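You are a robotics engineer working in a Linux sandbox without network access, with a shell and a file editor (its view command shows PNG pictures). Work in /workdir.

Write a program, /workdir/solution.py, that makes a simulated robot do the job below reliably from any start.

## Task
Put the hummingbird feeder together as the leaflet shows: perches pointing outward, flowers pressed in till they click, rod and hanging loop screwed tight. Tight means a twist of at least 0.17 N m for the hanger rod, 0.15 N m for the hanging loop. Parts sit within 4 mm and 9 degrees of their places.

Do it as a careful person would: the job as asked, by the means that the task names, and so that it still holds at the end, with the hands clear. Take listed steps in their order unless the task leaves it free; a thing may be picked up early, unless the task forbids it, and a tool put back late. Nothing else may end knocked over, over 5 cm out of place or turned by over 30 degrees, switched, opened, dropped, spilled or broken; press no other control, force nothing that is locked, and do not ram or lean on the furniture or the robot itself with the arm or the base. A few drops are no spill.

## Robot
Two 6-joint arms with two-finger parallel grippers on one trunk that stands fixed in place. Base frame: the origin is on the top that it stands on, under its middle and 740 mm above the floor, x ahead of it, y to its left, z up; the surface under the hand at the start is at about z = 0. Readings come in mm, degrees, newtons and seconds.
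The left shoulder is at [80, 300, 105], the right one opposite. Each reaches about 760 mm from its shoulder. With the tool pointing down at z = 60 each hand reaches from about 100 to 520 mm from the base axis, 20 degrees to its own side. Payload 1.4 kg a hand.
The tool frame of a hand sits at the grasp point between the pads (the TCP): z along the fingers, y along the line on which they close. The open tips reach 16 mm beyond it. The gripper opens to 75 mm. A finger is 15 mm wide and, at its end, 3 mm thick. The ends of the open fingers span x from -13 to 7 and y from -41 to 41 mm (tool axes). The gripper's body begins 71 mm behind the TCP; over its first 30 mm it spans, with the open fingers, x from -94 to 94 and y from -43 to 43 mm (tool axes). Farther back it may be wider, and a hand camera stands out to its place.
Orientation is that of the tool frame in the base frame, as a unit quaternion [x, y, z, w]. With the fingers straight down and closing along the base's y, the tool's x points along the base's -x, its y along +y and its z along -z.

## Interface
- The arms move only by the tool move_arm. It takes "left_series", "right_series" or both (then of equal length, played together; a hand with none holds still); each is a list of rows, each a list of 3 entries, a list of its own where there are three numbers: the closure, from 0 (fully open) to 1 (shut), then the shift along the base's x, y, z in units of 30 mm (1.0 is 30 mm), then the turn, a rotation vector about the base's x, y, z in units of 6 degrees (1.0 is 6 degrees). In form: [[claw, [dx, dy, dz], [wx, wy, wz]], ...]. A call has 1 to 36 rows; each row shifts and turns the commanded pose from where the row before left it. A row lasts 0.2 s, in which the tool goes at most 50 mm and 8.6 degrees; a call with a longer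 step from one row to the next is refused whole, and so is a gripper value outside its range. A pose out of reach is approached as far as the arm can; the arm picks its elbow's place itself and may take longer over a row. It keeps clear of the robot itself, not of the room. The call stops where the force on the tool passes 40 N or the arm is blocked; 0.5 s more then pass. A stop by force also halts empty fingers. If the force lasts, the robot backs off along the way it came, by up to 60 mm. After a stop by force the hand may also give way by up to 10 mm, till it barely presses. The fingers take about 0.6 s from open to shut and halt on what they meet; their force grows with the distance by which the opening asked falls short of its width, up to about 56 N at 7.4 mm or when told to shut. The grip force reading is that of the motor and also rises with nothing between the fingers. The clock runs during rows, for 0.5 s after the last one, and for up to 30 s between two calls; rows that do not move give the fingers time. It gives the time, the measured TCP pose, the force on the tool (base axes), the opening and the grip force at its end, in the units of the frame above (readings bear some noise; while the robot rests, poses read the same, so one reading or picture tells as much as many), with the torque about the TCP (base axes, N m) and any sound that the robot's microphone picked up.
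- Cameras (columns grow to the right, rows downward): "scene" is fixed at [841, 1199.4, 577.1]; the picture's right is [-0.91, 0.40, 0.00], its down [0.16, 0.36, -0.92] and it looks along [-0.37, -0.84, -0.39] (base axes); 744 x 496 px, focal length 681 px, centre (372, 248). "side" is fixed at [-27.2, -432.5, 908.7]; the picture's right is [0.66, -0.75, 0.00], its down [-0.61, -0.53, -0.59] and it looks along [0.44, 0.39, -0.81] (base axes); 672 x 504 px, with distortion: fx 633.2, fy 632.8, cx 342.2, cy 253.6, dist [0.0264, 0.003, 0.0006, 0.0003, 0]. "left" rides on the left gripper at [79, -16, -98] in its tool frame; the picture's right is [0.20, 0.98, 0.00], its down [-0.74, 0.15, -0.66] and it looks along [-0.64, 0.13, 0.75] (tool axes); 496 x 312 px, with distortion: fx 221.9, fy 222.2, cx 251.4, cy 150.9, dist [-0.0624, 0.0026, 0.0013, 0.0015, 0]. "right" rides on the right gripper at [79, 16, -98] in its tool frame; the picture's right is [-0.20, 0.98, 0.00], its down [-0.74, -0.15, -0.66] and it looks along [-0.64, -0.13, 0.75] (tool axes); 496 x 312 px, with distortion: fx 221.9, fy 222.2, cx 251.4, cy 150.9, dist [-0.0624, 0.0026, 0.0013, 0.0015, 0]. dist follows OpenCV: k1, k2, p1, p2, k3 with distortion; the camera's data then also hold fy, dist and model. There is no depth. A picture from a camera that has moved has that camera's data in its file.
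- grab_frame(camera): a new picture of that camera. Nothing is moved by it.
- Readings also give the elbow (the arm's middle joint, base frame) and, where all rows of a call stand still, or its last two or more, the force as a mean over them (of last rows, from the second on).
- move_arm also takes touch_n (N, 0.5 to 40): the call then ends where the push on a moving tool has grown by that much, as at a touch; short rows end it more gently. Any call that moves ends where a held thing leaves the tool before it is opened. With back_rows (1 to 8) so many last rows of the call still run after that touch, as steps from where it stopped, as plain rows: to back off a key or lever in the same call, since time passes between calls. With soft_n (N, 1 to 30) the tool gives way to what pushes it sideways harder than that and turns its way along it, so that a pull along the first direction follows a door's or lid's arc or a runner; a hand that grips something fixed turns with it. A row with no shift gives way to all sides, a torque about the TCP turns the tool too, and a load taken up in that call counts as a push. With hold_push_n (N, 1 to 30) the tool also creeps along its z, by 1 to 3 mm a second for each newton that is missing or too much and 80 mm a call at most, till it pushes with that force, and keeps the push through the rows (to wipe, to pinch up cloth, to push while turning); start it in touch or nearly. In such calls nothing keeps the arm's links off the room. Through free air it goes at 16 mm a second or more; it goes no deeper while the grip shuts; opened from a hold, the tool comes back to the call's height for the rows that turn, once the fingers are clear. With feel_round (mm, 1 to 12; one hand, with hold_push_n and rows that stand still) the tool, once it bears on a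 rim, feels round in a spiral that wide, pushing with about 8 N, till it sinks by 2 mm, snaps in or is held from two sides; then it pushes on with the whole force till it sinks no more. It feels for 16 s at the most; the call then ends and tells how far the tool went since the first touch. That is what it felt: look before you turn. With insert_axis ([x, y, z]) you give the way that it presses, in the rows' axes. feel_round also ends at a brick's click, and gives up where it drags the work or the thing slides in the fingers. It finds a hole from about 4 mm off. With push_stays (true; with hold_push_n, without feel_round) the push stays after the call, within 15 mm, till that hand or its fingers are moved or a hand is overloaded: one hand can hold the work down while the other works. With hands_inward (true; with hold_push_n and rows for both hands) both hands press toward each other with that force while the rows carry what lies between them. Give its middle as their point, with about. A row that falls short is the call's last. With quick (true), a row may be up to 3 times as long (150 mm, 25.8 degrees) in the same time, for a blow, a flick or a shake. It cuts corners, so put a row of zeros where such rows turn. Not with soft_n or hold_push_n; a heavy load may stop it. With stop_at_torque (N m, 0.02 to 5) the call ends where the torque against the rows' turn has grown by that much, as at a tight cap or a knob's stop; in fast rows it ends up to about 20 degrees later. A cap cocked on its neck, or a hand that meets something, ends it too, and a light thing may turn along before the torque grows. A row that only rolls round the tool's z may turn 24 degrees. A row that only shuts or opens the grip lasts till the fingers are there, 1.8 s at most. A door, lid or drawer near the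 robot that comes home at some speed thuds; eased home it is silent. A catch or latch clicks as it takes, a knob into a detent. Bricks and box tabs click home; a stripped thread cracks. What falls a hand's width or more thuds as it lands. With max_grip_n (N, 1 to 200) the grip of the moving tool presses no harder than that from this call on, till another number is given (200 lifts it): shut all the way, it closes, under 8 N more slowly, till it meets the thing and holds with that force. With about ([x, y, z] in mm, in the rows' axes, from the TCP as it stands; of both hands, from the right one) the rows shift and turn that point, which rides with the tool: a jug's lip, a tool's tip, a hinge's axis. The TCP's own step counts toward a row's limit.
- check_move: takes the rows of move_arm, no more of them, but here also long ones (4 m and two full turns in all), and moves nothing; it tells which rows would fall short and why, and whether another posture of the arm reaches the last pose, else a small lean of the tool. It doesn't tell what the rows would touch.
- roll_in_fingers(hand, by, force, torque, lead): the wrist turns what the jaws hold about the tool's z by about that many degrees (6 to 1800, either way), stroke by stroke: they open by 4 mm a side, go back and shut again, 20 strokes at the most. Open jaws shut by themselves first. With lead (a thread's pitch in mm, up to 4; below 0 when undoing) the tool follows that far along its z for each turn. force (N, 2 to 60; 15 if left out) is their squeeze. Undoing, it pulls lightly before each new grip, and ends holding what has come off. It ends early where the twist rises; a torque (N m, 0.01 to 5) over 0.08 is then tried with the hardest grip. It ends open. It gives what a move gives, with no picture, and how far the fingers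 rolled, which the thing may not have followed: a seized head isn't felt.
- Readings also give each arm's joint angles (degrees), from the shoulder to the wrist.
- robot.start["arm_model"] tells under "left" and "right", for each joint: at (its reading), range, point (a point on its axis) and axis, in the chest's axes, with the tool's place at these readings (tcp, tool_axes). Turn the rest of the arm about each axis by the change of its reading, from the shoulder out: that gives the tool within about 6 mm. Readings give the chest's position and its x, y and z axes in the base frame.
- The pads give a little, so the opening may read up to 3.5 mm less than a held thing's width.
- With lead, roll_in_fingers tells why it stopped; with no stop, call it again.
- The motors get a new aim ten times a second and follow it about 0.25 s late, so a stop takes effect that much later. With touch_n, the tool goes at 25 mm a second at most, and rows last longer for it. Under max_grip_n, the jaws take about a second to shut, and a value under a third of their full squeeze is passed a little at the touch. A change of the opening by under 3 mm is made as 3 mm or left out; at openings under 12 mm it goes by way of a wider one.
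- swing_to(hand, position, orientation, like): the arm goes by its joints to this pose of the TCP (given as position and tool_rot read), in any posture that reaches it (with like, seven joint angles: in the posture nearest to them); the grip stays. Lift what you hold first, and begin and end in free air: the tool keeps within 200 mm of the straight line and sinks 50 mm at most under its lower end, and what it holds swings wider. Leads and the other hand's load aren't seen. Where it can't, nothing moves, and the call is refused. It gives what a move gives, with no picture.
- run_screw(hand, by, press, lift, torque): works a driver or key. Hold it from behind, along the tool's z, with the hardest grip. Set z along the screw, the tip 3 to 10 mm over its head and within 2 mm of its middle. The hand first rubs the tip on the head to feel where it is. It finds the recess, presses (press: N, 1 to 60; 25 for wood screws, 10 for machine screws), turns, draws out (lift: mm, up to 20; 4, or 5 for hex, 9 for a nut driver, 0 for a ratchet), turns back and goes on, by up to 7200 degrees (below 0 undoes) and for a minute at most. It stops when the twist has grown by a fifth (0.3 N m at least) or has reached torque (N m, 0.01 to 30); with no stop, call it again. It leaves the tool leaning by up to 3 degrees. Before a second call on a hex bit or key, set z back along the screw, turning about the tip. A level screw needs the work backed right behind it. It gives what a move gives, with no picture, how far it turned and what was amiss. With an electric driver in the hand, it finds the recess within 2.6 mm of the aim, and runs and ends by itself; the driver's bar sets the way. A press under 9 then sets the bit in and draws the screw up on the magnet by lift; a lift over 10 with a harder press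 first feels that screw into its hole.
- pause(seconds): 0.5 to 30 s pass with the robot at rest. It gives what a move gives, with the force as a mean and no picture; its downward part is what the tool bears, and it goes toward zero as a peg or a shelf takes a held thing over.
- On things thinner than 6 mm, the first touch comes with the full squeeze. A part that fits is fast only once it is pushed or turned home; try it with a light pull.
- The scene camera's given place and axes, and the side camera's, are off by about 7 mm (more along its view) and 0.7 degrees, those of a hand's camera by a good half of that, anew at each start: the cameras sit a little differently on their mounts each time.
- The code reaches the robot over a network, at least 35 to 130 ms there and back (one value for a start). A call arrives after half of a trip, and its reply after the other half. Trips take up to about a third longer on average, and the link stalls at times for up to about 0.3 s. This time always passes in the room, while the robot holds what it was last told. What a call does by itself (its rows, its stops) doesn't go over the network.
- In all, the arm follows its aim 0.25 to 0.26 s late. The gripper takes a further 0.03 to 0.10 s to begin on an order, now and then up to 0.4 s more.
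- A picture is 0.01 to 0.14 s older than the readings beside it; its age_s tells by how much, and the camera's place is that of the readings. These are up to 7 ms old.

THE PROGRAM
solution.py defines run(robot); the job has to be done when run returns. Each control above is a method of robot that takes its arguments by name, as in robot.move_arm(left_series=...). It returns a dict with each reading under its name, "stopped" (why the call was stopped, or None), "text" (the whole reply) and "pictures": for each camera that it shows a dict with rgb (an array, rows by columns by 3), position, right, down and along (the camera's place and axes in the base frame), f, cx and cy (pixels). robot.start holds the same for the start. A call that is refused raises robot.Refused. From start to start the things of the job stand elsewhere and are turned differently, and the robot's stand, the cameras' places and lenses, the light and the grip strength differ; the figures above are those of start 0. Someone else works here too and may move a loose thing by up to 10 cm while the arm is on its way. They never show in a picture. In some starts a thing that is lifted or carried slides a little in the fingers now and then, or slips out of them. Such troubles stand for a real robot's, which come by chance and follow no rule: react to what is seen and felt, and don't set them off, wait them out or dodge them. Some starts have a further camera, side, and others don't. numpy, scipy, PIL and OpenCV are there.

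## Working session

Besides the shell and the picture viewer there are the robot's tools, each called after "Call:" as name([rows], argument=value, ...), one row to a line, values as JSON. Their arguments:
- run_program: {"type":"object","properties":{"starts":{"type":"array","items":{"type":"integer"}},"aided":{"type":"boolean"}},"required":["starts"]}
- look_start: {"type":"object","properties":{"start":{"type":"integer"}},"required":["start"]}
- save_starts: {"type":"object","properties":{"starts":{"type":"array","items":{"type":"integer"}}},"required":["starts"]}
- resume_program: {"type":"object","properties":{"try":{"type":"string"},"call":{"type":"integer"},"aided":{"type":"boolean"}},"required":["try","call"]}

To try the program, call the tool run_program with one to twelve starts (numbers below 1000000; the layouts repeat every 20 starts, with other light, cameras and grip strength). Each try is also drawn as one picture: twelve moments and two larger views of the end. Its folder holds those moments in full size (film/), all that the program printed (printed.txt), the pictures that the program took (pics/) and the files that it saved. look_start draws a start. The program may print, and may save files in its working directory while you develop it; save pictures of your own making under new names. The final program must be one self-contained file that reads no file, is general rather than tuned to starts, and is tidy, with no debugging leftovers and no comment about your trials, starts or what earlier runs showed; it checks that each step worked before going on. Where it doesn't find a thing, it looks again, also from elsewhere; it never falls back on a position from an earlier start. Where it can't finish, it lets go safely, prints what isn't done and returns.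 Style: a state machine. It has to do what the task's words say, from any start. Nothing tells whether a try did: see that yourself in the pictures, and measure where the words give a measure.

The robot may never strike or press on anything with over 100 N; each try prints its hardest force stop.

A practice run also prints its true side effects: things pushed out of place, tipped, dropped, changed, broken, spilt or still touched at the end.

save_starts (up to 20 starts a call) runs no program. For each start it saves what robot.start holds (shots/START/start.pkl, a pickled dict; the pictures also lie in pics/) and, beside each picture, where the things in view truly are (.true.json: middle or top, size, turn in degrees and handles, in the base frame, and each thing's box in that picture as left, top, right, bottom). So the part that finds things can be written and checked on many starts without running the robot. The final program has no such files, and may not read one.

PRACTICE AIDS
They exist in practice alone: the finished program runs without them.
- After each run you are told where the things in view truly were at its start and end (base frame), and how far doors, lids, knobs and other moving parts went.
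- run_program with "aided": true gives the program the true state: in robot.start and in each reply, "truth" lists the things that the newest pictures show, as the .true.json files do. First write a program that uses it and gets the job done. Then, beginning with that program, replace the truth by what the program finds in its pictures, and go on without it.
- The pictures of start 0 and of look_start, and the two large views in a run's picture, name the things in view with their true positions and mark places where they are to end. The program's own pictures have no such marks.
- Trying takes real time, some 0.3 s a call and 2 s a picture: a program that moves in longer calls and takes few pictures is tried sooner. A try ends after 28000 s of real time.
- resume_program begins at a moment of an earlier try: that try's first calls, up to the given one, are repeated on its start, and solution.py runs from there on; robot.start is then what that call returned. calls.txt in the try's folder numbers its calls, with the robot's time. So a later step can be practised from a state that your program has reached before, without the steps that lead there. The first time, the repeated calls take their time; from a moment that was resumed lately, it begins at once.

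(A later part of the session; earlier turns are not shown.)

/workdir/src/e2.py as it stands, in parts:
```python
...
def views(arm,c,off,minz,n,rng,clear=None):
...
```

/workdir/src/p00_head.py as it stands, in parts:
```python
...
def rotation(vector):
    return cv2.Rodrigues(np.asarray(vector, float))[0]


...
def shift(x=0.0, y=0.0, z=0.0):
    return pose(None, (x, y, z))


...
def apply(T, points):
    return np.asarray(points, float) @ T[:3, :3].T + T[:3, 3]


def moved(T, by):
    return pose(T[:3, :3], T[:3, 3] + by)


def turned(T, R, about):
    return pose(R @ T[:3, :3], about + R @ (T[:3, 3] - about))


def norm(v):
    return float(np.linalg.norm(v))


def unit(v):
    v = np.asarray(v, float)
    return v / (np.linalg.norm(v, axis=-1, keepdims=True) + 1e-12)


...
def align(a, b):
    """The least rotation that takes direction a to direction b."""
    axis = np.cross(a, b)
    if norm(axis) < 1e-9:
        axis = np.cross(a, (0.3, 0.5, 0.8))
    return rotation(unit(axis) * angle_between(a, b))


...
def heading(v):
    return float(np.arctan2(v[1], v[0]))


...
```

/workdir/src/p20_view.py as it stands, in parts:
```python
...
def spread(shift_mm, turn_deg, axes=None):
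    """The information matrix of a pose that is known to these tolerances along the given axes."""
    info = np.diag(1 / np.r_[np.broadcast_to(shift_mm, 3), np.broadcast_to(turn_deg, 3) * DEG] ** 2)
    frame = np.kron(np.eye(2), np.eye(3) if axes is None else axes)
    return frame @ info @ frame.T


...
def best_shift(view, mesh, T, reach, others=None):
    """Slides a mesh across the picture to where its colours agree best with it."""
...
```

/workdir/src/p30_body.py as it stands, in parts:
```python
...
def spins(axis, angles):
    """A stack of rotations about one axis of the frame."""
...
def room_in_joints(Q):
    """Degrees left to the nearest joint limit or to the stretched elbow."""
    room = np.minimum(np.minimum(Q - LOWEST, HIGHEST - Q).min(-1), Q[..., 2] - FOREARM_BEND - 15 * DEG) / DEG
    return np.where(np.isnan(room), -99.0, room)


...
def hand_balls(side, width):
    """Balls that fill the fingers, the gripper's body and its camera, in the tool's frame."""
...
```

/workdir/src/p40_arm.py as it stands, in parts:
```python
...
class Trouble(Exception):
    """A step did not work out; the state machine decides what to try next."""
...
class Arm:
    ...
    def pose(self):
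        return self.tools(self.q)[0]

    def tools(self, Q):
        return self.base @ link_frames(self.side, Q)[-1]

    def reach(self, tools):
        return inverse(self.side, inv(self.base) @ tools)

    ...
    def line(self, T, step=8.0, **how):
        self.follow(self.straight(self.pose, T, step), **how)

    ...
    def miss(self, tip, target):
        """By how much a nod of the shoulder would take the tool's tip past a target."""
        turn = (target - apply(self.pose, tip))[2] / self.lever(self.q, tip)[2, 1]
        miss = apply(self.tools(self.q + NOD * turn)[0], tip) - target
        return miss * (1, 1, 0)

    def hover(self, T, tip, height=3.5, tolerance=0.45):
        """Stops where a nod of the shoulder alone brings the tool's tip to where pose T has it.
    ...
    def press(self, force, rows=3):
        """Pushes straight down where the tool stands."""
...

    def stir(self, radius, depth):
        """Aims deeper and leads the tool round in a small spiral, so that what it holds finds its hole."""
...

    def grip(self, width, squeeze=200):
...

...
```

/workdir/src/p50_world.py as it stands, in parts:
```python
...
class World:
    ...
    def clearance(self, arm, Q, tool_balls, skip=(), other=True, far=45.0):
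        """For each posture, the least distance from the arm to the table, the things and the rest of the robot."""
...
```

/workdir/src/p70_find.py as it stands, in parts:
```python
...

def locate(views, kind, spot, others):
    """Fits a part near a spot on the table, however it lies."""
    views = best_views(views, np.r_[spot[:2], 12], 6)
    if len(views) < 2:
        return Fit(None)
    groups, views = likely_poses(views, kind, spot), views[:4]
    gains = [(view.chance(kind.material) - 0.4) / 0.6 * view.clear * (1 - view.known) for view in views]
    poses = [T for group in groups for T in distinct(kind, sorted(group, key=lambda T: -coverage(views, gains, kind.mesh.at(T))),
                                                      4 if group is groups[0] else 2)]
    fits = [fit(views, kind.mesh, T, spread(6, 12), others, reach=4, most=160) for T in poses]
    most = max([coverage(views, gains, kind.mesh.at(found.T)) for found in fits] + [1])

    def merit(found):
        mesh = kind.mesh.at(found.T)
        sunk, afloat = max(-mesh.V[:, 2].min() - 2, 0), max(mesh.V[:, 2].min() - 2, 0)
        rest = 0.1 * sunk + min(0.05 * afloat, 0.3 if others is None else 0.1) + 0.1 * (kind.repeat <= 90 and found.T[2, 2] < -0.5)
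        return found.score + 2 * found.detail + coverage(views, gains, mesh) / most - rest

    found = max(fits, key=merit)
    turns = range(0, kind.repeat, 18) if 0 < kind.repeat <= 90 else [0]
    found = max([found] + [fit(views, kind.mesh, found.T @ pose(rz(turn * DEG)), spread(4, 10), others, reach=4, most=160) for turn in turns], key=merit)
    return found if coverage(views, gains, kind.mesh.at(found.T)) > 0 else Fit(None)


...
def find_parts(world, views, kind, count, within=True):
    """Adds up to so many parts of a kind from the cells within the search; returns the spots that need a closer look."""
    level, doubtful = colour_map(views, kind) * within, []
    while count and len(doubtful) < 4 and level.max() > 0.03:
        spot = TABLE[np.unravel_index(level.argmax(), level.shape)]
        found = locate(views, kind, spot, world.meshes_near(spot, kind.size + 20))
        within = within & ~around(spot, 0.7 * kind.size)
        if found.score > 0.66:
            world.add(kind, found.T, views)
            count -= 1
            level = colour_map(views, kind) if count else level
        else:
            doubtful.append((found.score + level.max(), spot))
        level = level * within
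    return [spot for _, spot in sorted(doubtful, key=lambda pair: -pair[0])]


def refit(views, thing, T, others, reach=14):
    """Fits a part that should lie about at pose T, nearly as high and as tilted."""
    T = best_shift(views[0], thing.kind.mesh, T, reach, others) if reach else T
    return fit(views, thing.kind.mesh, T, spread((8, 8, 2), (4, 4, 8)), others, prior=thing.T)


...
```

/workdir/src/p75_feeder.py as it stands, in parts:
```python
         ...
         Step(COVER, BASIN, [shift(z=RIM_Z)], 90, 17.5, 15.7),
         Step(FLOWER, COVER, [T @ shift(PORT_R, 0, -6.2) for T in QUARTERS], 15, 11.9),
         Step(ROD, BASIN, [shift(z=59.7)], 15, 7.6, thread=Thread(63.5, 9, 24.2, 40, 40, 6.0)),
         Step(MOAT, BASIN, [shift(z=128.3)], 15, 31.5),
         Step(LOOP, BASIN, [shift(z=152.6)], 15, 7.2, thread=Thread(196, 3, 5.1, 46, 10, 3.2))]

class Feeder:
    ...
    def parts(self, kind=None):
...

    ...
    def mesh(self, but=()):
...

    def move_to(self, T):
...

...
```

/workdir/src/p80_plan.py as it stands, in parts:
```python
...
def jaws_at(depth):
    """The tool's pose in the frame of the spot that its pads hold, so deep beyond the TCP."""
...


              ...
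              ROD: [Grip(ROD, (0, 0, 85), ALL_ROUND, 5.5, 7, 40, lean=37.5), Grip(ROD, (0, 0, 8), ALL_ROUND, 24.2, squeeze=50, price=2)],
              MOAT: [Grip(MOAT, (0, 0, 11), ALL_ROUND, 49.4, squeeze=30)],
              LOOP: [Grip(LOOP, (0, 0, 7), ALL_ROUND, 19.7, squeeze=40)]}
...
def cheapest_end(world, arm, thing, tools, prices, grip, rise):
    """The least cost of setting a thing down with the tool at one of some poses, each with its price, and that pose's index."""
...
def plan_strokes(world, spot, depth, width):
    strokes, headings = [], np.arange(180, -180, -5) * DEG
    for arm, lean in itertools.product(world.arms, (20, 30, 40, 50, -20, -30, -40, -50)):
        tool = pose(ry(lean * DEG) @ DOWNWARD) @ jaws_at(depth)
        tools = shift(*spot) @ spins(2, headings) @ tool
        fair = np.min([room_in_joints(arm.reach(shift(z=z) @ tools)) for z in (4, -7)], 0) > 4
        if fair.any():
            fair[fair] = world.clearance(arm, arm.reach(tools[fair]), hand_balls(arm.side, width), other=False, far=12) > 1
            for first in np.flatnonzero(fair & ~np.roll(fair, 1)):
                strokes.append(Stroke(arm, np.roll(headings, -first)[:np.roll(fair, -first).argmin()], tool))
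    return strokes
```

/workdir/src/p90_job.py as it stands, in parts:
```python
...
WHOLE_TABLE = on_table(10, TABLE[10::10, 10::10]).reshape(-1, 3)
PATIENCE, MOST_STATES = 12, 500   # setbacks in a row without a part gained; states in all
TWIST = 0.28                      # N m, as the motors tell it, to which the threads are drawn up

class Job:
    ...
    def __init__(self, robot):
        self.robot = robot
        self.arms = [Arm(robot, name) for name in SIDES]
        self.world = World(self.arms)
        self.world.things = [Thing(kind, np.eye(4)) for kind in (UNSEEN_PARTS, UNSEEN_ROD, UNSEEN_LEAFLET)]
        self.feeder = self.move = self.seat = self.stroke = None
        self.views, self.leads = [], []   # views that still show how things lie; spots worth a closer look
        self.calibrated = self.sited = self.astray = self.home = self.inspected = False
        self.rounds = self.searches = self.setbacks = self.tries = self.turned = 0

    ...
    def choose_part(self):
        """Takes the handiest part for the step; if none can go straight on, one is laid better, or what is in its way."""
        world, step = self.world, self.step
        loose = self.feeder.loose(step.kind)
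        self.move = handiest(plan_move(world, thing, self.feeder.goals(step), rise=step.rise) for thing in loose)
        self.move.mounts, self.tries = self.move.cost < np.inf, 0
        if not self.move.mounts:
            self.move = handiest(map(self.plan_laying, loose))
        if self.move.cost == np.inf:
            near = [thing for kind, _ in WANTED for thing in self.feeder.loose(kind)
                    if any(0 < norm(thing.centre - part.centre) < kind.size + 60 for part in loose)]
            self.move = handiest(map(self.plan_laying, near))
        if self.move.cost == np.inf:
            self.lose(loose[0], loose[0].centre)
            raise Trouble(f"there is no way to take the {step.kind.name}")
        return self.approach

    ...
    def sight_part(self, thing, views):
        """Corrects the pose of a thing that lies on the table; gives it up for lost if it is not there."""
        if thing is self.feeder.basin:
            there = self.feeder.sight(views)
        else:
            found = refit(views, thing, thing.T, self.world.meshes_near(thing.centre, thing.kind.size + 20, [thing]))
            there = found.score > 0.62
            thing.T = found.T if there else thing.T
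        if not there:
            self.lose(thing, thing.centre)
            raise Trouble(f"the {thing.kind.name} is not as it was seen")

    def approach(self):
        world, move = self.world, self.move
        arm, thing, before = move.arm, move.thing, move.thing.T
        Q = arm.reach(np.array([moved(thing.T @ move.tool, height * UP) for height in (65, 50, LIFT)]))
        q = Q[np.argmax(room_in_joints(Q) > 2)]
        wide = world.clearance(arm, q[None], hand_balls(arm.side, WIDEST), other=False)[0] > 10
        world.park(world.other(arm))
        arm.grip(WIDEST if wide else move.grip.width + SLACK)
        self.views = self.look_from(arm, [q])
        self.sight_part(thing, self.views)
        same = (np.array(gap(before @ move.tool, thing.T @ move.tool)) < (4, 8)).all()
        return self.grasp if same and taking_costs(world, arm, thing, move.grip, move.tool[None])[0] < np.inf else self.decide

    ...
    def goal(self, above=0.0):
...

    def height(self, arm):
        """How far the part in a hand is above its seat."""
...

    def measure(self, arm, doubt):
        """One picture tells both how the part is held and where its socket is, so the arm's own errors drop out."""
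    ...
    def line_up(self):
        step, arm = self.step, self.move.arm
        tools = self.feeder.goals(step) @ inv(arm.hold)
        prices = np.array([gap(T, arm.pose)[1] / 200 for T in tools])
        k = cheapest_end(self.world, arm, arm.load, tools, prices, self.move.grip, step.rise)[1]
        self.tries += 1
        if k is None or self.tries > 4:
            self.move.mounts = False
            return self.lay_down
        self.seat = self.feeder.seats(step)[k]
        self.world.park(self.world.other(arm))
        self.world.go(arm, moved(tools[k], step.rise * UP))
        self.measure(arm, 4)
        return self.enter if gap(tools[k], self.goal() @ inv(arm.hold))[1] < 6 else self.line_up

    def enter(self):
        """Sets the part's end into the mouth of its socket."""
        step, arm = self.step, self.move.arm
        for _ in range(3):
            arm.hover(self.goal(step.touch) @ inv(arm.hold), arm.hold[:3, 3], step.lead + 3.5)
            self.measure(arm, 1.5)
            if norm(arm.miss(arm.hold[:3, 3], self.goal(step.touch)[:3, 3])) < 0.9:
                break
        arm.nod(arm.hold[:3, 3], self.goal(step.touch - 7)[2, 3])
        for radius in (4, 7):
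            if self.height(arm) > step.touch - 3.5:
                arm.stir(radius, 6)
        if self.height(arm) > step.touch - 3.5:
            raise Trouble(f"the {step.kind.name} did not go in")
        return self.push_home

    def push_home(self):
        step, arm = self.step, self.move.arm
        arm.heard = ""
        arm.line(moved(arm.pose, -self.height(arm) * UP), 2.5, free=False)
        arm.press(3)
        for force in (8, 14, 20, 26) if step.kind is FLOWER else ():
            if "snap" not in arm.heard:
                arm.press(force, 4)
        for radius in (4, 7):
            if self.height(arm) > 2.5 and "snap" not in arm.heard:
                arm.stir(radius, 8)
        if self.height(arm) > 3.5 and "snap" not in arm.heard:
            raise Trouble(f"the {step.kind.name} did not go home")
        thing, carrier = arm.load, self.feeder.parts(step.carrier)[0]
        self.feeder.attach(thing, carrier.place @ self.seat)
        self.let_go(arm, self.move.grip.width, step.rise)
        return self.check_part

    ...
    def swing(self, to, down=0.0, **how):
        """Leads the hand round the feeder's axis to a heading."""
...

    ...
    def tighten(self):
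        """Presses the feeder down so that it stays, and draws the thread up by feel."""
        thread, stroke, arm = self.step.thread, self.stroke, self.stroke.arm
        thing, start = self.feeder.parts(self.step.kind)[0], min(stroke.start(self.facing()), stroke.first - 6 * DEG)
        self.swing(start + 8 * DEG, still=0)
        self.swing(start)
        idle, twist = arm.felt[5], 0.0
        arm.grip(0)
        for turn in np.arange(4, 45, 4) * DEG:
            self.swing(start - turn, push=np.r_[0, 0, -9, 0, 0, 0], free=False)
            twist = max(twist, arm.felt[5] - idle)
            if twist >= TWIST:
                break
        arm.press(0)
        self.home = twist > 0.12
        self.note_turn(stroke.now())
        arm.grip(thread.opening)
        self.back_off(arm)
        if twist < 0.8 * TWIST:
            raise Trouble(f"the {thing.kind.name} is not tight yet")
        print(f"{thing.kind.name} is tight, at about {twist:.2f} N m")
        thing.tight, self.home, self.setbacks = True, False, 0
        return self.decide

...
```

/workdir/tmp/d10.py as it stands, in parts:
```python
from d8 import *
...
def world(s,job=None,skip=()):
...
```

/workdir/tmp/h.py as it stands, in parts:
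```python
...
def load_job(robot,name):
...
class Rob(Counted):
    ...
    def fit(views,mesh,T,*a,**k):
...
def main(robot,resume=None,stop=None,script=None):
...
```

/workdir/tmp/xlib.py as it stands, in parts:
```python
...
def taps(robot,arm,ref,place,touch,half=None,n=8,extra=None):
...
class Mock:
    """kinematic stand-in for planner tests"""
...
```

View /workdir/runs/037_start6/m0.png

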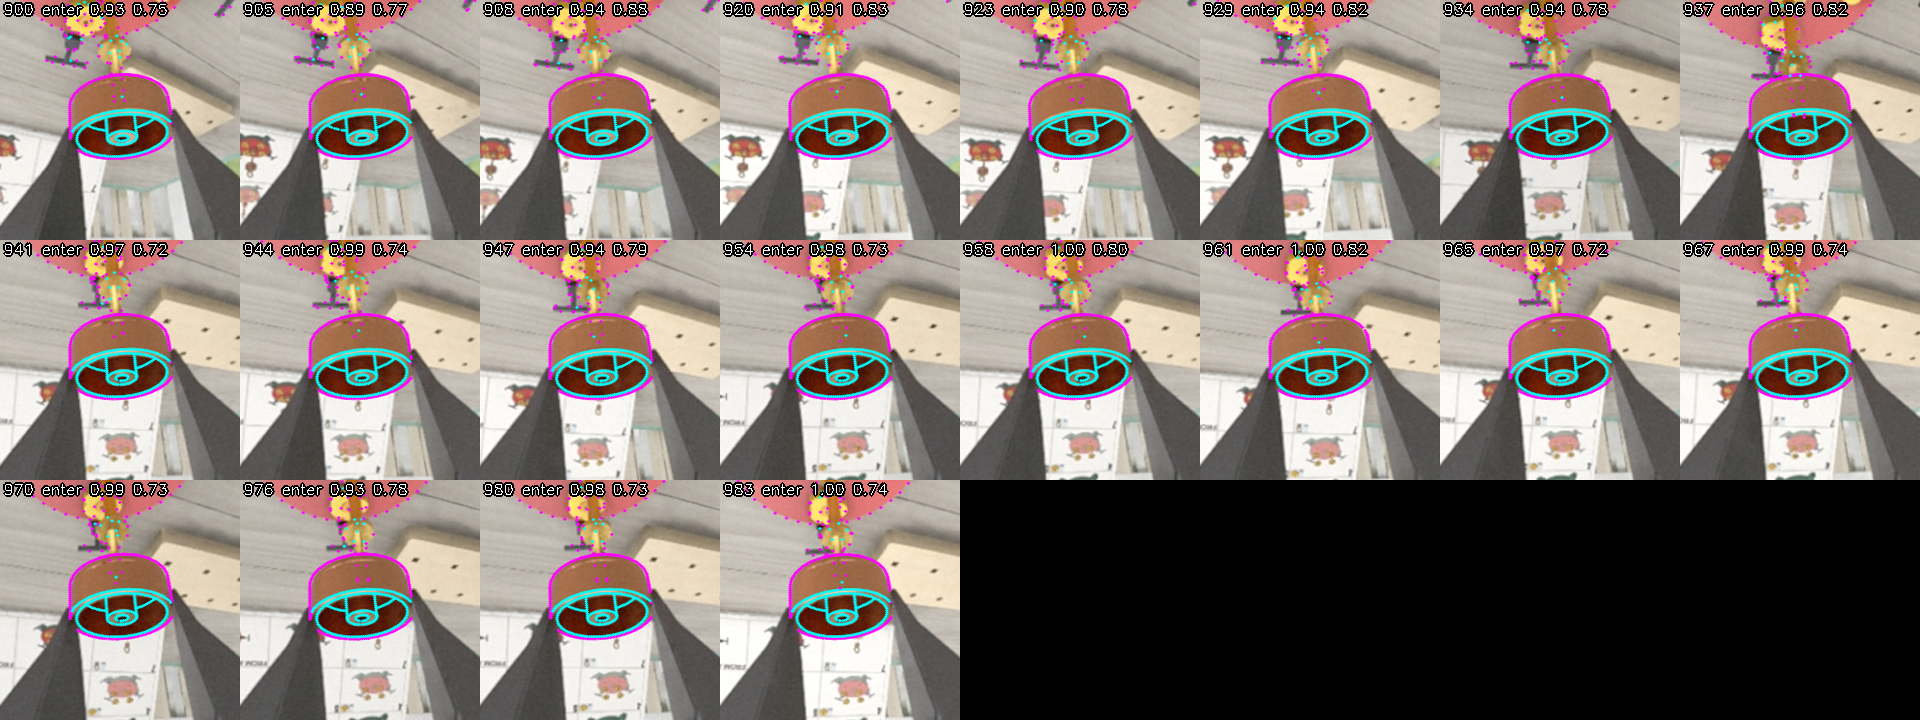

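```bash
cd /workdir
sed -n '/^choose_part call 414/,/^search/p' runs/036_start6/log.txt | cut -c1-170; grep -n "class Mock" -A28 tmp/xlib.py; cat tmp/k14.py
```

```text
choose_part call 414 t 922
  plan flower [401.  48.  10.] [-0.01 -0.03  1.  ] left mount w 30 cost 1.8 tilts 9 7 to [189. -45.  28.]
approach call 414 t 922
   grip 75 -> 75.0 g 0.1
    fit flower v[417] s 0.89 seen 192 d [-0.5 -0.6  0.4  0.3  1.1  1.9]
grasp call 417 t 930
   grip 42 -> 42.0 g 0.1
   line err [0.3 0.2 0.6] F [-0.2 -0.2  1.1] 
    fit flower v[420, 417] s 0.87 seen 405 d [ 1.3 -0.9 -1.9 -0.5 -0.9 -0.1]
   line err [ 1.1 -0.6  1.8] F [ 3.2 -2.2  0.6] 
   nod to 14.3 at 15.5 F [-0.8  0.6  0.9] 
   grip 0 -> 29.3 g 52.4
   line err [ 0.6  1.2 -0.9] F [ 0.1  0.4 -1.4] 
    fit flower v[425] s 0.85 seen 188 d [-0.7  0.7  1.8 -0.3  0.8 -0.8]
line_up call 425 t 943
lay_down call 425 t 943
    fit flower v[427] s 0.79 seen 191 d [ 0.1  0.6  0.8  0.2 -0.9  0.7]
   line err [ 0.7 -0.2 -0.3] F [-0.5 -0.3  1.3] 
   nod to 0.0 at 0.9 F [-0.7  1.1  1.8] 
   grip 54 -> 54.1 g 0.0
   line err [ 0.6 -0.1 -1.1] F [-0.4 -0.1 -1.3] 
  truth [145.0, 51.0, 11.0] -85.0 0 mine [144.5  51.2  11.4]
search call 431 t 958
127:class Mock:
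128-    """kinematic stand-in for planner tests"""
129-    class Refused(Exception): pass
130-    def __init__(s,n):
131-        s.start=pickle.load(open(f'/workdir/shots/{n}/start.pkl','rb'));s.r=dict(s.start);s.r['stopped']=None;s.r['clock']=0.
132-        s.T={h:pose(Rotation.from_quat(s.r[h+'_tool_rot']).as_matrix(),s.r[h+'_position']) for h in SIDES}
133-    def out(s):
134-        for h,T in s.T.items(): s.r[h+'_position']=T[:3,3].tolist();s.r[h+'_tool_rot']=Rotation.from_matrix(T[:3,:3]).as_quat().tolist()
135-        return dict(s.r)
136-    def swing_to(s,**k): return s.out()
137-    def grab_frame(s,camera): return s.out()
138-    def move_arm(s,left_series=(),right_series=(),**k):
139-        for h,rows in (('left',left_series),('right',right_series)):
140-            for g,d,w in rows:
141-                T=s.T[h];s.T[h]=pose(rotation(np.array(w)*6*DEG)@T[:3,:3],T[:3,3]+np.array(d)*30);s.r[h+'_grip_width']=75*(1-g);s.r['clock']+=.2
142-        s.r['clock']+=.6;return s.out()
143-
144-def taps2(robot,arm,ref,place,touch,half=None,n=5,extra=None,name=None):
145-    for k in range(n):
146-        goal=moved(ref.T@place,[0,0,touch]);tip=arm.hold[:3,3]
147-        arm.hover(goal@inv(arm.hold),tip)
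148-        rel=both(robot,arm,ref,place,'h%d'%k,half=half,extra=extra,name=name)
149-        arm.nod(tip,goal[2,3]-4.5)
150-        rel=both(robot,arm,ref,place,k,up=True,half=half,extra=extra,name=name)
151-        if rel[2,3]<touch-1.8: break
152-    return ref.T@place
153-def arc(arm,T,axis_pt,a0,a1,dz=0,step=8.):
154-    n=int(abs(a1-a0)/step)+1
155-    return arm.reach(np.array([moved(turned(T,rz((a0+(a1-a0)*(k+1)/n)*DEG),axis_pt),[0,0,dz*(k+1)/n]) for k in range(n)]))
from d10 import *
def settle(kind,T):
    up=max(kind.ups(kind.rests),key=lambda u:u@T[2,:3])
    T=turned(T,align(T[:3,:3]@up,UP),apply(T,kind.centre));T[2,3]-=apply(T,kind.mesh.V)[:,2].min();return T
def tilt(T): return int(np.arccos(-T[2,2])/DEG)
if __name__=='__main__':
  for s in map(int,sys.argv[1:]):
    job=Job(Mock(s));job.views=[];job=world(s,job,skip=[LOOP] if s in(4,17) else []);W=job.world;B=job.basin;t=time.time()
    if s in(4,17): W.add(LOOP,tpose([t for t in layout(s) if 'loop' in t['name']][0]),[])
    S,P=basin_sites(W,B);m=plan_move(W,B,S,P);F=Feeder(W,B);F.move_to(m.goal);out=[];n=0
    while (step:=F.next_step()) and n<7:
        G=F.goals(step);m=min((plan_move(W,th,G,rise=step.rise) for th in F.loose(step.kind)),key=lambda m:m.cost)
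        if m.cost<np.inf:
            out.append('%s%s%d:%.0f'%(step.kind.name[0],m.arm.name[0].upper(),FIRM_GRIPS[step.kind].index(m.grip),m.cost));F.attach(m.thing,inv(F.T)@m.goal)
            if step.thread:
                m.thing.place=m.thing.place@shift(z=-step.thread.travel);F.move_to(F.T)
                K=plan_strokes(W,np.r_[F.T[:2,3],step.thread.height],9,step.thread.opening)
                out.append('[%s]'%' '.join('%s%d'%(a.name[0],max([(k.first-k.last)/DEG for k in K if k.arm is a]+[0])) for a in W.arms))
            continue
        n+=1;m=min((plan_move(W,th,*or_dropped(*handy_layouts(W,th,G,step.rise)),firm=False) for th in F.loose(step.kind)),key=lambda m:m.cost)
        if m.cost==np.inf: m=min((plan_move(W,th,*or_dropped(*turned_layouts(W,th)),firm=False) for th in F.loose(step.kind)),key=lambda m:m.cost)
        if m.cost==np.inf: out.append('STUCK %s %s'%(step.kind.name,[(th.centre.round(),th.T[2,:3]) for th in F.loose(step.kind)]));break
        a=angle_between(m.thing.T[2,:3],step.kind.rests[0])/DEG;b=angle_between(m.goal[2,:3],step.kind.rests[0])/DEG
        m.thing.T=settle(step.kind,m.goal);out.append('(%s%s %d>%d>%d:%.0f)'%(step.kind.name[0],m.arm.name[0].upper(),a,b,angle_between(m.thing.T[2,:3],step.kind.rests[0])/DEG,m.cost)+'w%d'%m.grip.width)
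    print(s,F.T[:2,3].round(),'%.0fs'%(time.time()-t),*out,flush=True)
```

```bash
cd /workdir && cat > tmp/k15.py <<'E'
from h import *
job=load_job(Mock(6),'/workdir/runs/036_start6/st/717_take_thread.pkl');W=job.world
for hgt,dep,op in ((63.5,9,40),(63.5,11,36),(65,11,34),(67,11,34)):
  print(hgt,dep,op)
  for arm in W.arms:
    for lean in (10,20,30,40,50,-10,-20,-30,-40,-50):
        hs=np.arange(180,-180,-10)*DEG;tool=pose(ry(lean*DEG)@DOWNWARD)@jaws_at(dep);tools=shift(*apply(job.feeder.T,(0,0,hgt)))@spins(2,hs)@tool
        fair=np.min([room_in_joints(arm.reach(shift(z=z)@tools)) for z in (4,-7)],0)>4
        c=np.full(len(hs),-99.)
        if fair.any(): c[fair]=W.clearance(arm,arm.reach(tools[fair]),hand_balls(arm.side,op),other=False,far=12)
        print(arm.name[0],'%3d'%lean,''.join(' ' if v<-90 else '#' if v<0 else str(min(int(v),9)) for v in c))
  if hgt==63.5 and dep==11: break
E
cd tmp && python3 k15.py
```

```text
63.5 9 40
l  10 #           ########         #######
l  20 5           555555              5555
l  30 55          55555               5555
l  40 55          6666                 666
l  50 00          5400                  00
l -10              #######################
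l -20               ######################
l -30               ##################### 
l -40                ###################  
l -50                 ##################  
r  10 #########################           
r  20 55555555          55555555          
r  30 555555              555555          
r  40 55556                55666         6
r  50 0045                 54000         0
r -10  #######################            
r -20   ######################            
r -30    ####################             
r -40    ###################              
r -50     ##################              
63.5 11 36
l  10 #           ########          ######
l  20 5           555555              5555
l  30 55          55555                555
l  40 55          5555                 555
l  50 11          5511                  11
l -10              #######################
l -20               ######################
l -30               ##################### 
l -40                ###################  
l -50                 00000000000000000   
r  10 #########################           
r  20 55555555          55555555          
r  30 555555              555555          
r  40 55555                55555         5
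r  50 1155                 55111         1
r -10  #######################            
r -20   ######################            
r -30    ####################             
r -40    ###################              
r -50     000000000000000000              
```

```bash
cd /workdir && cat > tmp/k15.py <<'E'
from h import *
job=load_job(Mock(6),'/workdir/runs/036_start6/st/717_take_thread.pkl');W=job.world
for x,y in ((238,-30),(260,0),(300,0),(330,50)):
  job.feeder.move_to(pose(job.feeder.T[:3,:3],(x,y,0)));W.things=job.feeder.parts();print(x,y)
  for arm in W.arms:
    for lean in (12,14,16,20):
        hs=np.arange(180,-180,-5)*DEG;tool=pose(ry(lean*DEG)@DOWNWARD)@jaws_at(9);tools=shift(*apply(job.feeder.T,(0,0,63.5)))@spins(2,hs)@tool
        fair=np.min([room_in_joints(arm.reach(shift(z=z)@tools)) for z in (4,-7)],0)>4
        c=np.full(len(hs),-99.)
        if fair.any(): c[fair]=W.clearance(arm,arm.reach(tools[fair]),hand_balls(arm.side,40),other=False,far=12)
        print(arm.name[0],'%3d'%lean,''.join(' ' if v<-90 else '#' if v<0 else str(min(int(v),9)) for v in c))
E
cd tmp && python3 k15.py
```

```text
238 -30
l  12 ##                      ##############                     #############
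l  14 00                      0000000000000                       000000000000
l  16 22                      222222222222                         22222222222
l  20 55                     555555555555                           5555555555
r  12 ##################################################                      
r  14 00000000000000000000           00000000000000000000                     
r  16 222222222222222222               222222222222222222                     
r  20 555555555555555                    5555555555555555                    5
260 0
l  12 #                      ################                  ###############
l  14 0                      00000000000000                     00000000000000
l  16 2                     22222222222222                       2222222222222
l  20 5                     5555555555555                         555555555555
r  12 ################                  ################                      
r  14 000000000000000                     00000000000000                      
r  16 22222222222222                       22222222222222                     
r  20 5555555555555                         5555555555555                     
300 0
l  12                       #############                       ##############
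l  14                       000000000000                         0000000000000
l  16                       22222222222                           222222222222
l  20                      55555555555                             55555555555
r  12  ##############                       #############                     
r  14  0000000000000                         000000000000                     
r  16  222222222222                          222222222222                     
r  20  55555555555                            555555555555                    
330 50
l  12                     ###############                    ###############  
l  14                     00000000000000                      00000000000000  
l  16                     2222222222222                        2222222222222  
l  20                     555555555555                          555555555555  
r  12  ########                                  ########                     
r  14  00000000                                  00000000                     
r  16  22222222                                  22222222                     
r  20  55555555                                  55555555                     
```

```bash
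cd /workdir && sed -n '/^choose_part call 679/,/^enter/p' runs/036_start6/log.txt | cut -c1-190; sed -n '684,694p' runs/036_start6/calls.txt; ls runs/036_start6/pics | sed -n '1,5p'; ls runs/036_start6/pics | grep -E "^(68|69|0?6[89])"
```

```text
684 1527.9 s move_arm
685 1530.3 s move_arm
686 1530.5 s grab_frame
687 1532.9 s move_arm
688 1534.2 s move_arm
689 1535.9 s move_arm
690 1536.8 s swing_to
691 1538.4 s move_arm
692 1539.9 s move_arm
693 1543.0 s move_arm
694 1543.9 s swing_to
000_left.json
000_left.png
000_right.json
000_right.png
000_scene.json
068_right.json
068_right.png
681_right.json
681_right.png
683_right.json
683_right.png
685_right.json
685_right.png
688_right.json
688_right.png
692_right.json
692_right.png
697_right.json
697_right.png
```

View /workdir/runs/036_start6/m3.png

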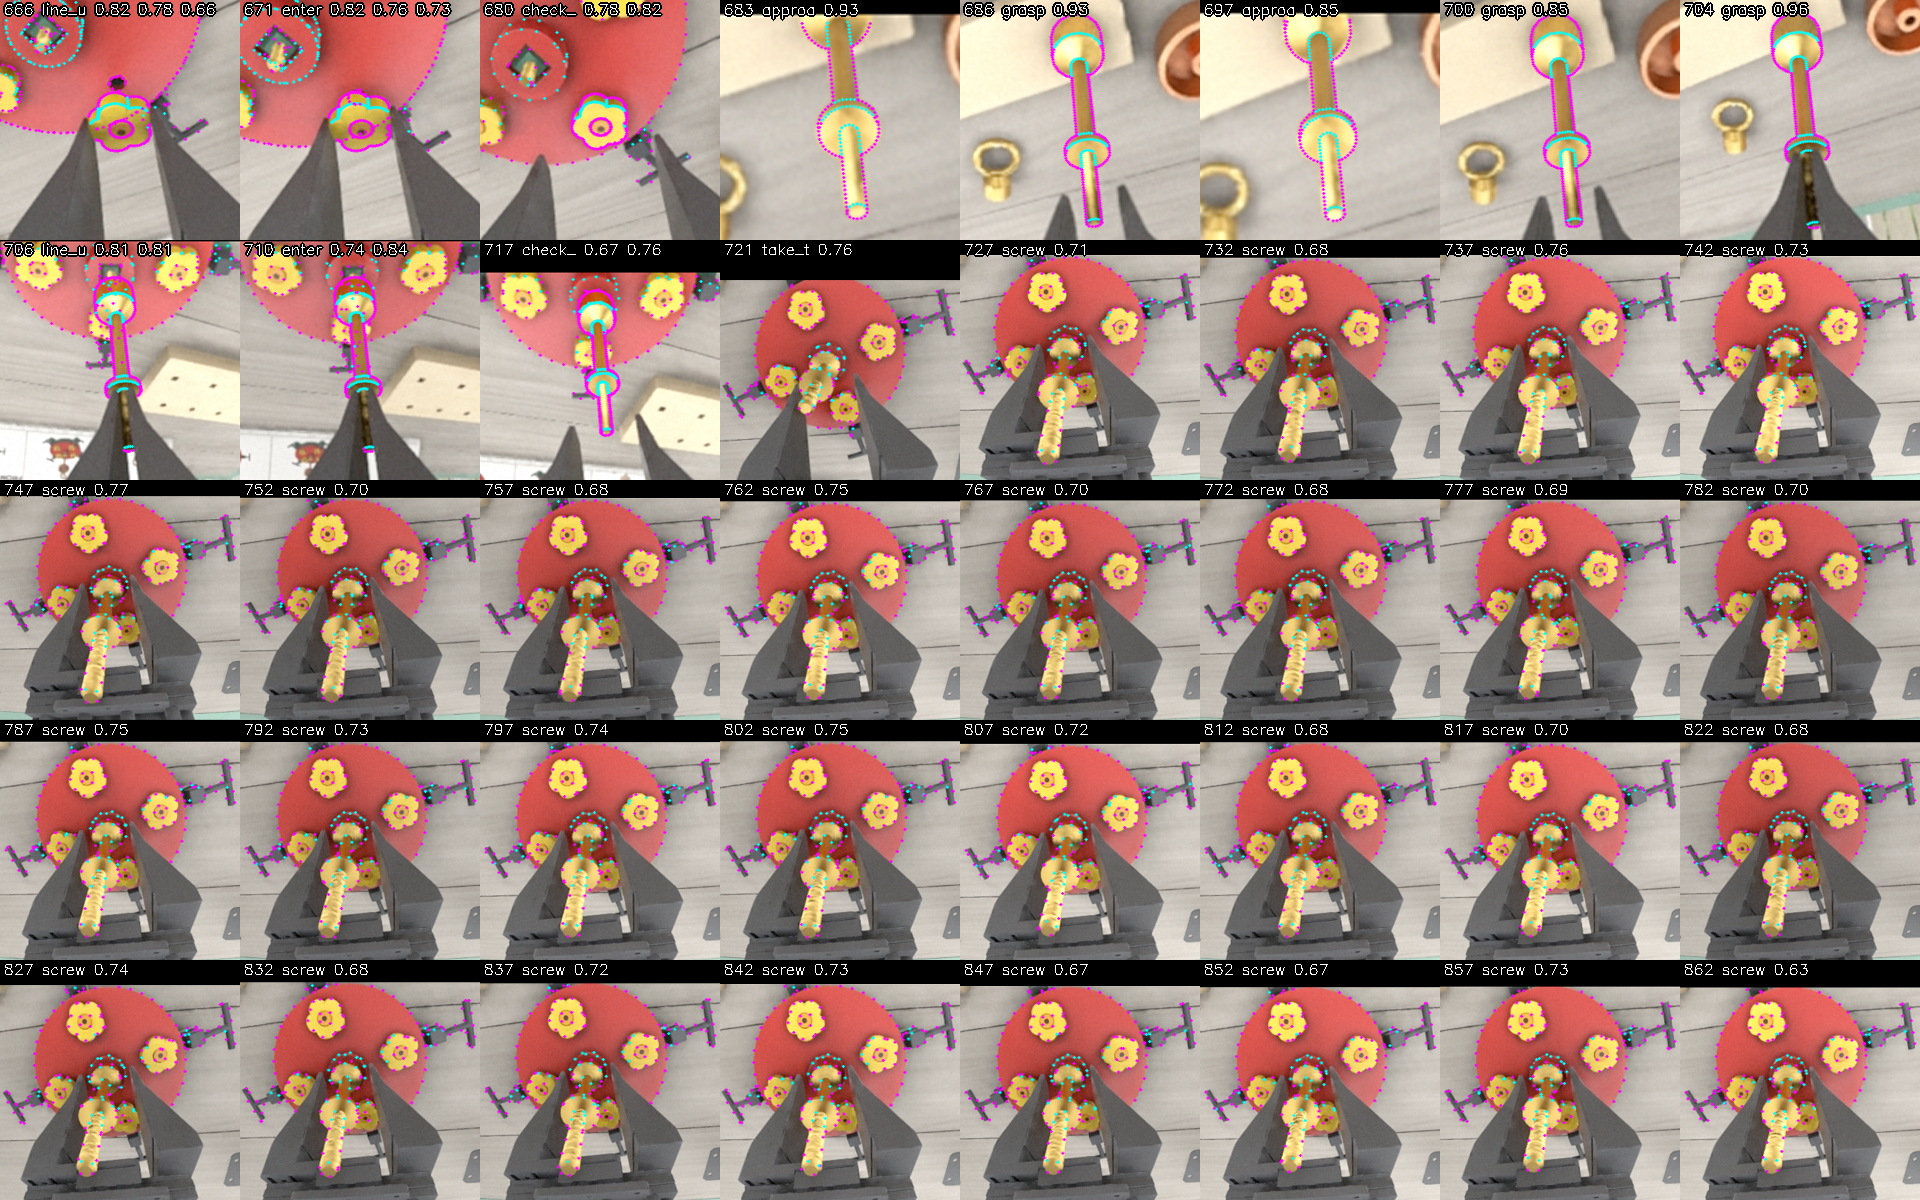

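```bash
cd /workdir && sed -n '/^choose_part call 680/,/^enter/p' runs/036_start6/log.txt | cut -c1-190;  sed -n '/^take_thread/,+22p' runs/036_start6/log.txt | cut -c1-150; sed -n '/^screw call 862/,/^choose_part/p' runs/036_start6/log.txt | cut -c1-150
```

```text
choose_part call 680 t 1520
  plan rod [ 468. -311.   67.] [0.   0.01 1.  ] right mount w 5.5 cost 1.7 tilts 22 22 to [237. -31.  61.]
approach call 680 t 1520
   grip 75 -> 75.0 g 0.1
    fit rod v[683] s 0.92 seen 188 d [ 1.5 -0.2 -0.5 -0.3 -0.2 -2.8]
grasp call 683 t 1526
   grip 18 -> 17.7 g 0.0
   line err [-0.   1.2 -0.1] F [ 3.4 -0.4  1.1] 
    fit rod v[686, 683] s 0.93 seen 478 d [ 1.6  0.1 -1.3 -0.   0.2 -1.9]
   line err [ 0.2 -0.2  0.3] F [-0.1 -0.3  1. ] 
  STOP stopped in row 2 (right hand): the held thing left the tool; the commanded pose is now the measured one
  TROUBLE the right arm was stopped: stopped in row 2 (right hand): the held thing left the tool; the commanded pose is now the measured one
recover call 688 t 1534
   press 0 F [-0.9  0.7  0.6] 
   press 0 F [-1.1  0.  -0.5] 
   grip 12 -> 12.0 g 0.1
choose_part call 694 t 1544
  plan rod [ 470. -310.   64.] [-0.01  0.    1.  ] right mount w 5.5 cost 1.7 tilts 22 22 to [237. -31.  61.]
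approach call 694 t 1544
   grip 75 -> 75.0 g 0.0
    fit rod v[697] s 0.88 seen 207 d [-1.1 -0.   1.2  0.1 -0.2 -0.3]
grasp call 697 t 1547
   grip 18 -> 17.3 g 0.0
   line err [1.1 0.2 0.6] F [3.4 0.  1.3] 
    fit rod v[700, 697] s 0.85 seen 522 d [-0.7 -0.1  0.3 -0.3 -0.3 -2.1]
   line err [-0.1  0.2 -0.2] F [ 3.8 -0.5  0.6] 
   grip 0 -> 4.8 g 50.5
   line err [-1.7  0.5 -2.7] F [-3.7  0.1 -2.6] 
    fit rod v[704] s 0.96 seen 248 d [ 0.8 -0.3 -1.3 -0.1  0.2  0.5]
line_up call 704 t 1558
    fit asm v[706] s 0.81 seen 1163 d [ 0.7 -1.  -0.1 -0.4  0.2  0. ]
    fit rod v[706] s 0.81 seen 247 d [-0.1 -0.2  0.2  0.  -0.1  1.4]
   rel [-4.9  0.7 22.9] [-0.5  0.4  1.6] miss [-5.2 -2.1]
enter call 706 t 1563
take_thread call 717 t 1581
   grip 40 -> 39.7 g 0.2
    fit asm v[721] s 0.76 seen 2059 d [ 1.2  0.3  0.  -0.1  0.1  0.1]
   line err [-0.2  1.4  0.8] F [-0.4  0.1  1.4] 
screw call 722 t 1597
   grip 0 -> 23.4 g 36.1
   swing to -250 at -249 F [-0.8 -3.  -0.8] Mz 0.07 z 73.3
   grip 40 -> 40.3 g 0.0
   swing to -175 at -175 F [ 0.   2.4 -0.2] Mz -0.02 z 73.7
    fit asm v[727] s 0.71 seen 2310 d [ 0.1 -0.2  0.1  0.1  0.  -0.1]
  truth [237.0, -31.0, 113.0] -115.0 0 mine [238.3 -31.3 114.2]
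screw call 727 t 1608
   grip 0 -> 23.0 g 36.4
   swing to -250 at -249 F [-1.2 -3.6  0.1] Mz 0.07 z 73.7
   grip 40 -> 40.1 g 0.1
   swing to -175 at -175 F [-0.2  2.5  0.5] Mz -0.06 z 74.3
    fit asm v[732] s 0.68 seen 2354 d [-0.1  0.1 -0.6  0.  -0.   0.2]
  truth [237.0, -31.0, 113.0] 170.0 0 mine [238.1 -31.2 113.3]
screw call 732 t 1619
   grip 0 -> 23.0 g 35.6
   swing to -250 at -249 F [-1.  -3.1  0.4] Mz 0.04 z 74.4
   grip 40 -> 40.1 g 0.1
   swing to -175 at -175 F [0.  2.6 0.9] Mz -0.04 z 73.8
screw call 862 t 1926
   grip 0 -> 23.0 g 35.5
   swing to -250 at -249 F [-0.9 -1.9  0.1] Mz 0.06 z 73.4
   grip 40 -> 39.9 g 0.1
   swing to -175 at -175 F [-0.1  2.4  1. ] Mz -0.02 z 74.2
    fit asm v[867] s 0.69 seen 2183 d [ 0.1 -0.2  0.4  0.1 -0.1 -0. ]
  truth [238.0, -30.0, 107.0] -34.0 0 mine [238.4 -30.5 108.3]
screw call 867 t 1939
   grip 0 -> 23.0 g 36.3
  STOP stopped in row 3 (right hand): the torque grew by the amount asked; the commanded pose is now the measured one
   grip 40 -> 39.9 g 0.0
    fit asm v[871] s 0.71 seen 2354 d [-0.2  0.5  0.2  0.1 -0.2  0.1]
  truth [238.0, -30.0, 107.0] -37.0 0 mine [238.1 -30.1 108.5]
tighten call 871 t 1944
   swing to -173 at -174 F [0.5 1.7 0.8] Mz -0.03 z 72.4
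   swing to -181 at -181 F [ 0.4 -2.2 -0.3] Mz 0.04 z 71.7
   grip 0 -> 23.0 g 51.8
   swing to -185 at -184 F [-0.1 -2.8  8.1] Mz 0.22 z 72.8
   swing to -189 at -188 F [-0.3 -3.2  8.2] Mz 0.22 z 72.7
   swing to -193 at -192 F [-0.4 -3.5  8.4] Mz 0.19 z 72.6
   swing to -197 at -196 F [-0.3 -3.6  8.5] Mz 0.37 z 72.4
   press 0 F [-0.5 -2.8 -0.1] 
   grip 40 -> 39.7 g 0.0
  truth [238.0, -30.0, 107.0] -47.0 0 mine [238.1 -30.1 108.5]
choose_part call 881 t 1959
```

```bash
cd /workdir && python3 - <<'E'
import re
def sub(f,a,b,n=1):
    s=open(f).read();assert s.count(a)>=1,(f,a);s=s.replace(a,b) if n==0 else s.replace(a,b,n);open(f,'w').write(s)
f='src/p75_feeder.py'
sub(f,"shift(PORT_R, 0, -6.2) for T in QUARTERS], 15, 11.9)","shift(PORT_R, 0, -4.7) for T in QUARTERS], 15, 10.6)")
sub(f,"[shift(z=59.7)], 15, 7.6,","[shift(z=59.7)], 15, 8.3,")
sub(f,"[shift(z=128.3)], 15, 31.5)","[shift(z=128.8)], 15, 32.0)")
sub(f,"[shift(z=152.6)], 15, 7.2,","[shift(z=152.6)], 15, 8.2,")
f='src/p80_plan.py'
sub(f,"ALL_ROUND, 49.4, squeeze=30)","ALL_ROUND, 49.4, squeeze=45)")
sub(f,"(20, 30, 40, 50, -20, -30, -40, -50)","(17, 22, 30, 40, 50, -20, -30, -40, -50)")
f='src/p70_find.py'
sub(f,'''    found = max(fits, key=merit)
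    turns = range(0, kind.repeat, 18) if 0 < kind.repeat <= 90 else [0]
    found = max([found] + [fit(views, kind.mesh, found.T @ pose(rz(turn * DEG)), spread(4, 10), others, reach=4, most=160) for turn in turns], key=merit)
''','''    found = max(fits, key=merit)
    found = max([found] + [fit(views, kind.mesh, T, spread(4, 10), others, reach=4, most=160) for T in other_turns(kind, found.T)], key=merit)
''')
sub(f,'''def locate(views''','''def other_turns(kind, T):
    """A pose with others about the part's axis, close enough together for its holes or petals to be matched."""
    half = kind.repeat // 2 if kind.repeat <= 90 else 0
    return [T @ pose(rz(turn * DEG)) for turn in range(-half, max(half, 1), min(18, int(460 / kind.size)))]


def settled(kind, T):
    """A part that seems nearly upright, or nearly on the table, is taken to be quite so."""
    axis = T[:3, 2] * np.sign(T[2, 2])
    T = turned(T, align(axis, UP), apply(T, kind.centre)) if axis[2] > 0.98 else T
    lowest = apply(T, kind.mesh.V)[:, 2].min()
    return moved(T, -lowest * UP) if lowest < 3.5 else T


def locate(views''')
sub(f,"            world.add(kind, found.T, views)\n","            world.add(kind, settled(kind, found.T), views)\n")
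s=open(f).read();i=s.index("def refit(")
s=s[:i]+'''def better(found, rivals, margin=0.08):
    """A fit, unless one of some others is clearly better."""
    best = max(rivals, key=lambda rival: rival.score, default=found)
    return best if best.score > found.score + margin else found


def true_turn(views, kind, found, info, others):
    """Tries the cover at other turns, since only its small holes tell how it is turned."""
    turns = other_turns(kind, found.T) if kind is COVER and found.score < 0.9 else ()
    return better(found, [fit(views, kind.mesh, T, info, others, reach=4) for T in turns], 0.05)


def refit(views, thing, others):
    """Fits a part that should lie about where it did, nearly as high and as tilted."""
    kind, tolerance = thing.kind, spread((8, 8, 1.2), (2.5, 2.5, 8))
    found = fit(views, kind.mesh, best_shift(views[0], kind.mesh, thing.T, 14, others), tolerance, others, prior=thing.T)
    return true_turn(views, kind, found, tolerance, others)


def fit_held(view, arm, others=None):
    """Fits the thing in an arm's fingers; it may have slid, or swung round the line on which they close."""
    kind, tool = arm.load.kind, arm.pose
    tolerance = spread((2.5, 1, 2.5), (3, 8, 3), tool[:3, :3])
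    found = fit([view], kind.mesh, tool @ arm.hold, tolerance, others, centre=apply(inv(arm.hold), (0, 0, 9)))
    found = true_turn([view], kind, found, tolerance, others)
    for swings in ((0,), (-15, 15), (-35, 35)):
        guesses = [turned(tool @ arm.hold, rotation(tool[:3, 1] * swing * DEG), apply(tool, (0, 0, 9))) for swing in swings if found.score < 0.7]
        found = better(found, [fit([view], kind.mesh, best_shift(view, kind.mesh, T, 16, others), tolerance / 3, others, prior=T) for T in guesses])
    return found


'''
open(f,'w').write(s)
f='src/p90_job.py'
sub(f,"PATIENCE, MOST_STATES = 12, 500","PATIENCE, MOST_STATES = 12, 900")
sub(f,"TWIST = 0.28 ","TWIST = 0.30 ")
sub(f,"        self.views, self.leads = [], []   # views that still show how things lie; spots worth a closer look\n",
"        self.views, self.leads = [], []   # views that still show how things lie; spots worth a closer look\n        self.taps = []                    # by how much the part seemed too high whenever it met the rim of its socket\n")
sub(f,"self.move.mounts, self.tries = self.move.cost < np.inf, 0","self.move.mounts, self.tries, self.taps = self.move.cost < np.inf, 0, []")
sub(f,"refit(views, thing, thing.T, self.world","refit(views, thing, self.world")
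sub(f,"thing.T = found.T if there else thing.T","thing.T = settled(thing.kind, found.T) if there else thing.T")
sub(f,"< (4, 8)).all()","< (15, 25)).all()")
sub(f,"k = cheapest_end(self.world, arm, arm.load, tools, prices,","k = cheapest_end(self.world, arm, arm.load, shift(z=2) @ tools, prices,")
s=open(f).read();i=s.index("    def enter(self):");j=s.index("        thing, carrier = arm.load")
s=s[:i]+'''    def aim_off(self, arm):
        """How far beside the socket to aim. A picture leaves distances in doubt, and the height of a tap on the rim tells them."""
        sight = unit(apply(arm.pose, arm.hold[:3, 3]) - apply(arm.pose, arm.mount[:3, 3]))
        error = np.clip(sum(self.taps) / (len(self.taps) + 0.2) / sight[2], -3, 3) * sight * (1, 1, 0)
        k = max(len(self.taps) - 1, 0)
        return error + rz(heading(sight)) @ (0.8 * np.cos(2.4 * k), 0.4 * np.sin(2.4 * k), 0) * k ** 0.5

    def enter(self):
        """Sets the part's end into the mouth of its socket."""
        step, arm = self.step, self.move.arm
        off = self.aim_off(arm)
        for _ in range(3):
            arm.hover(moved(self.goal(step.touch), off) @ inv(arm.hold), arm.hold[:3, 3], step.lead + 4)
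            self.measure(arm, 1.5)
            if norm(arm.miss(arm.hold[:3, 3], self.goal(step.touch)[:3, 3] + off)) < 0.9:
                break
        arm.heard = ""
        arm.nod(arm.hold[:3, 3], self.goal(step.touch - 7)[2, 3])
        if -3.5 < self.height(arm) - step.touch < -1.5:
            arm.stir(5, 6)
        if self.height(arm) - step.touch < -3.5:
            return self.push_home
        self.measure(arm, 1.5)
        self.taps.append(self.height(arm) - step.touch)
        arm.line(moved(arm.pose, (step.lead + 10) * UP), 4)
        return self.enter if len(self.taps) % 3 else self.line_up

    def push_home(self):
        step, arm = self.step, self.move.arm
        arm.line(moved(arm.pose, -self.height(arm) * UP), 2.5, free=False)
        arm.press(3)
        for force in (8, 14, 20, 26) if step.kind is FLOWER else ():
            if "snap" not in arm.heard:
                arm.press(force, 4)
        for radius in (4, 7):
            if self.height(arm) > 3 and "snap" not in arm.heard:
                arm.stir(radius, 8)
        if self.height(arm) > 4.5 and "snap" not in arm.heard:
            raise Trouble(f"the {step.kind.name} did not go home")
'''+s[j:]
open(f,'w').write(s)
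sub(f,'''        idle, twist = arm.felt[5], 0.0
        arm.grip(0)
        for turn in np.arange(4, 45, 4) * DEG:
            self.swing(start - turn, push=np.r_[0, 0, -9, 0, 0, 0], free=False)
            twist = max(twist, arm.felt[5] - idle)
            if twist >= TWIST:
                break
''','''        twists, twist = [0.0], 0.0
        arm.grip(0)
        for turn in np.arange(3, 45, 3) * DEG:
            self.swing(start - turn, push=np.r_[0, 0, -9, 0, 0, 0], free=False)
            twists.append(arm.felt[5] - IDLE_TWIST)
            twist = max(twist, np.mean(twists[-2:]))
            if twist >= TWIST:
                break
''')
sub(f,"        if twist < 0.8 * TWIST:","        if twist < 0.75 * TWIST:")
sub(f,"TWIST = 0.30                      # N m, as the motors tell it, to which the threads are drawn up","TWIST, IDLE_TWIST = 0.30, 0.06    # N m to which the threads are drawn up; what the motors' friction adds to it")
E
cat > solution.py <<'E'
import sys;sys.path.insert(0,'/workdir/tmp')
import h
def run(robot): h.main(robot,resume=('036',894,'enter'))
E
cd tmp && python3 -c "import h"; grep -n "other_turns" -A4 ../src/p70_find.py | head -8; python3 -c "
from dev import *
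for k in (COVER,FLOWER,ROD,PERCH,LOOP): print(k.name,len(other_turns(k,np.eye(4))))"
```

```text
180:def other_turns(kind, T):
181-    """A pose with others about the part's axis, close enough together for its holes or petals to be matched."""
182-    half = kind.repeat // 2 if kind.repeat <= 90 else 0
183-    return [T @ pose(rz(turn * DEG)) for turn in range(-half, max(half, 1), min(18, int(460 / kind.size)))]
184-
--
213:    found = max([found] + [fit(views, kind.mesh, T, spread(4, 10), others, reach=4, most=160) for T in other_turns(kind, found.T)], key=merit)
214-    return found if coverage(views, gains, kind.mesh.at(found.T)) > 0 else Fit(None)
cover 15
flower 4
rod 1
perch 1
loop 1
```

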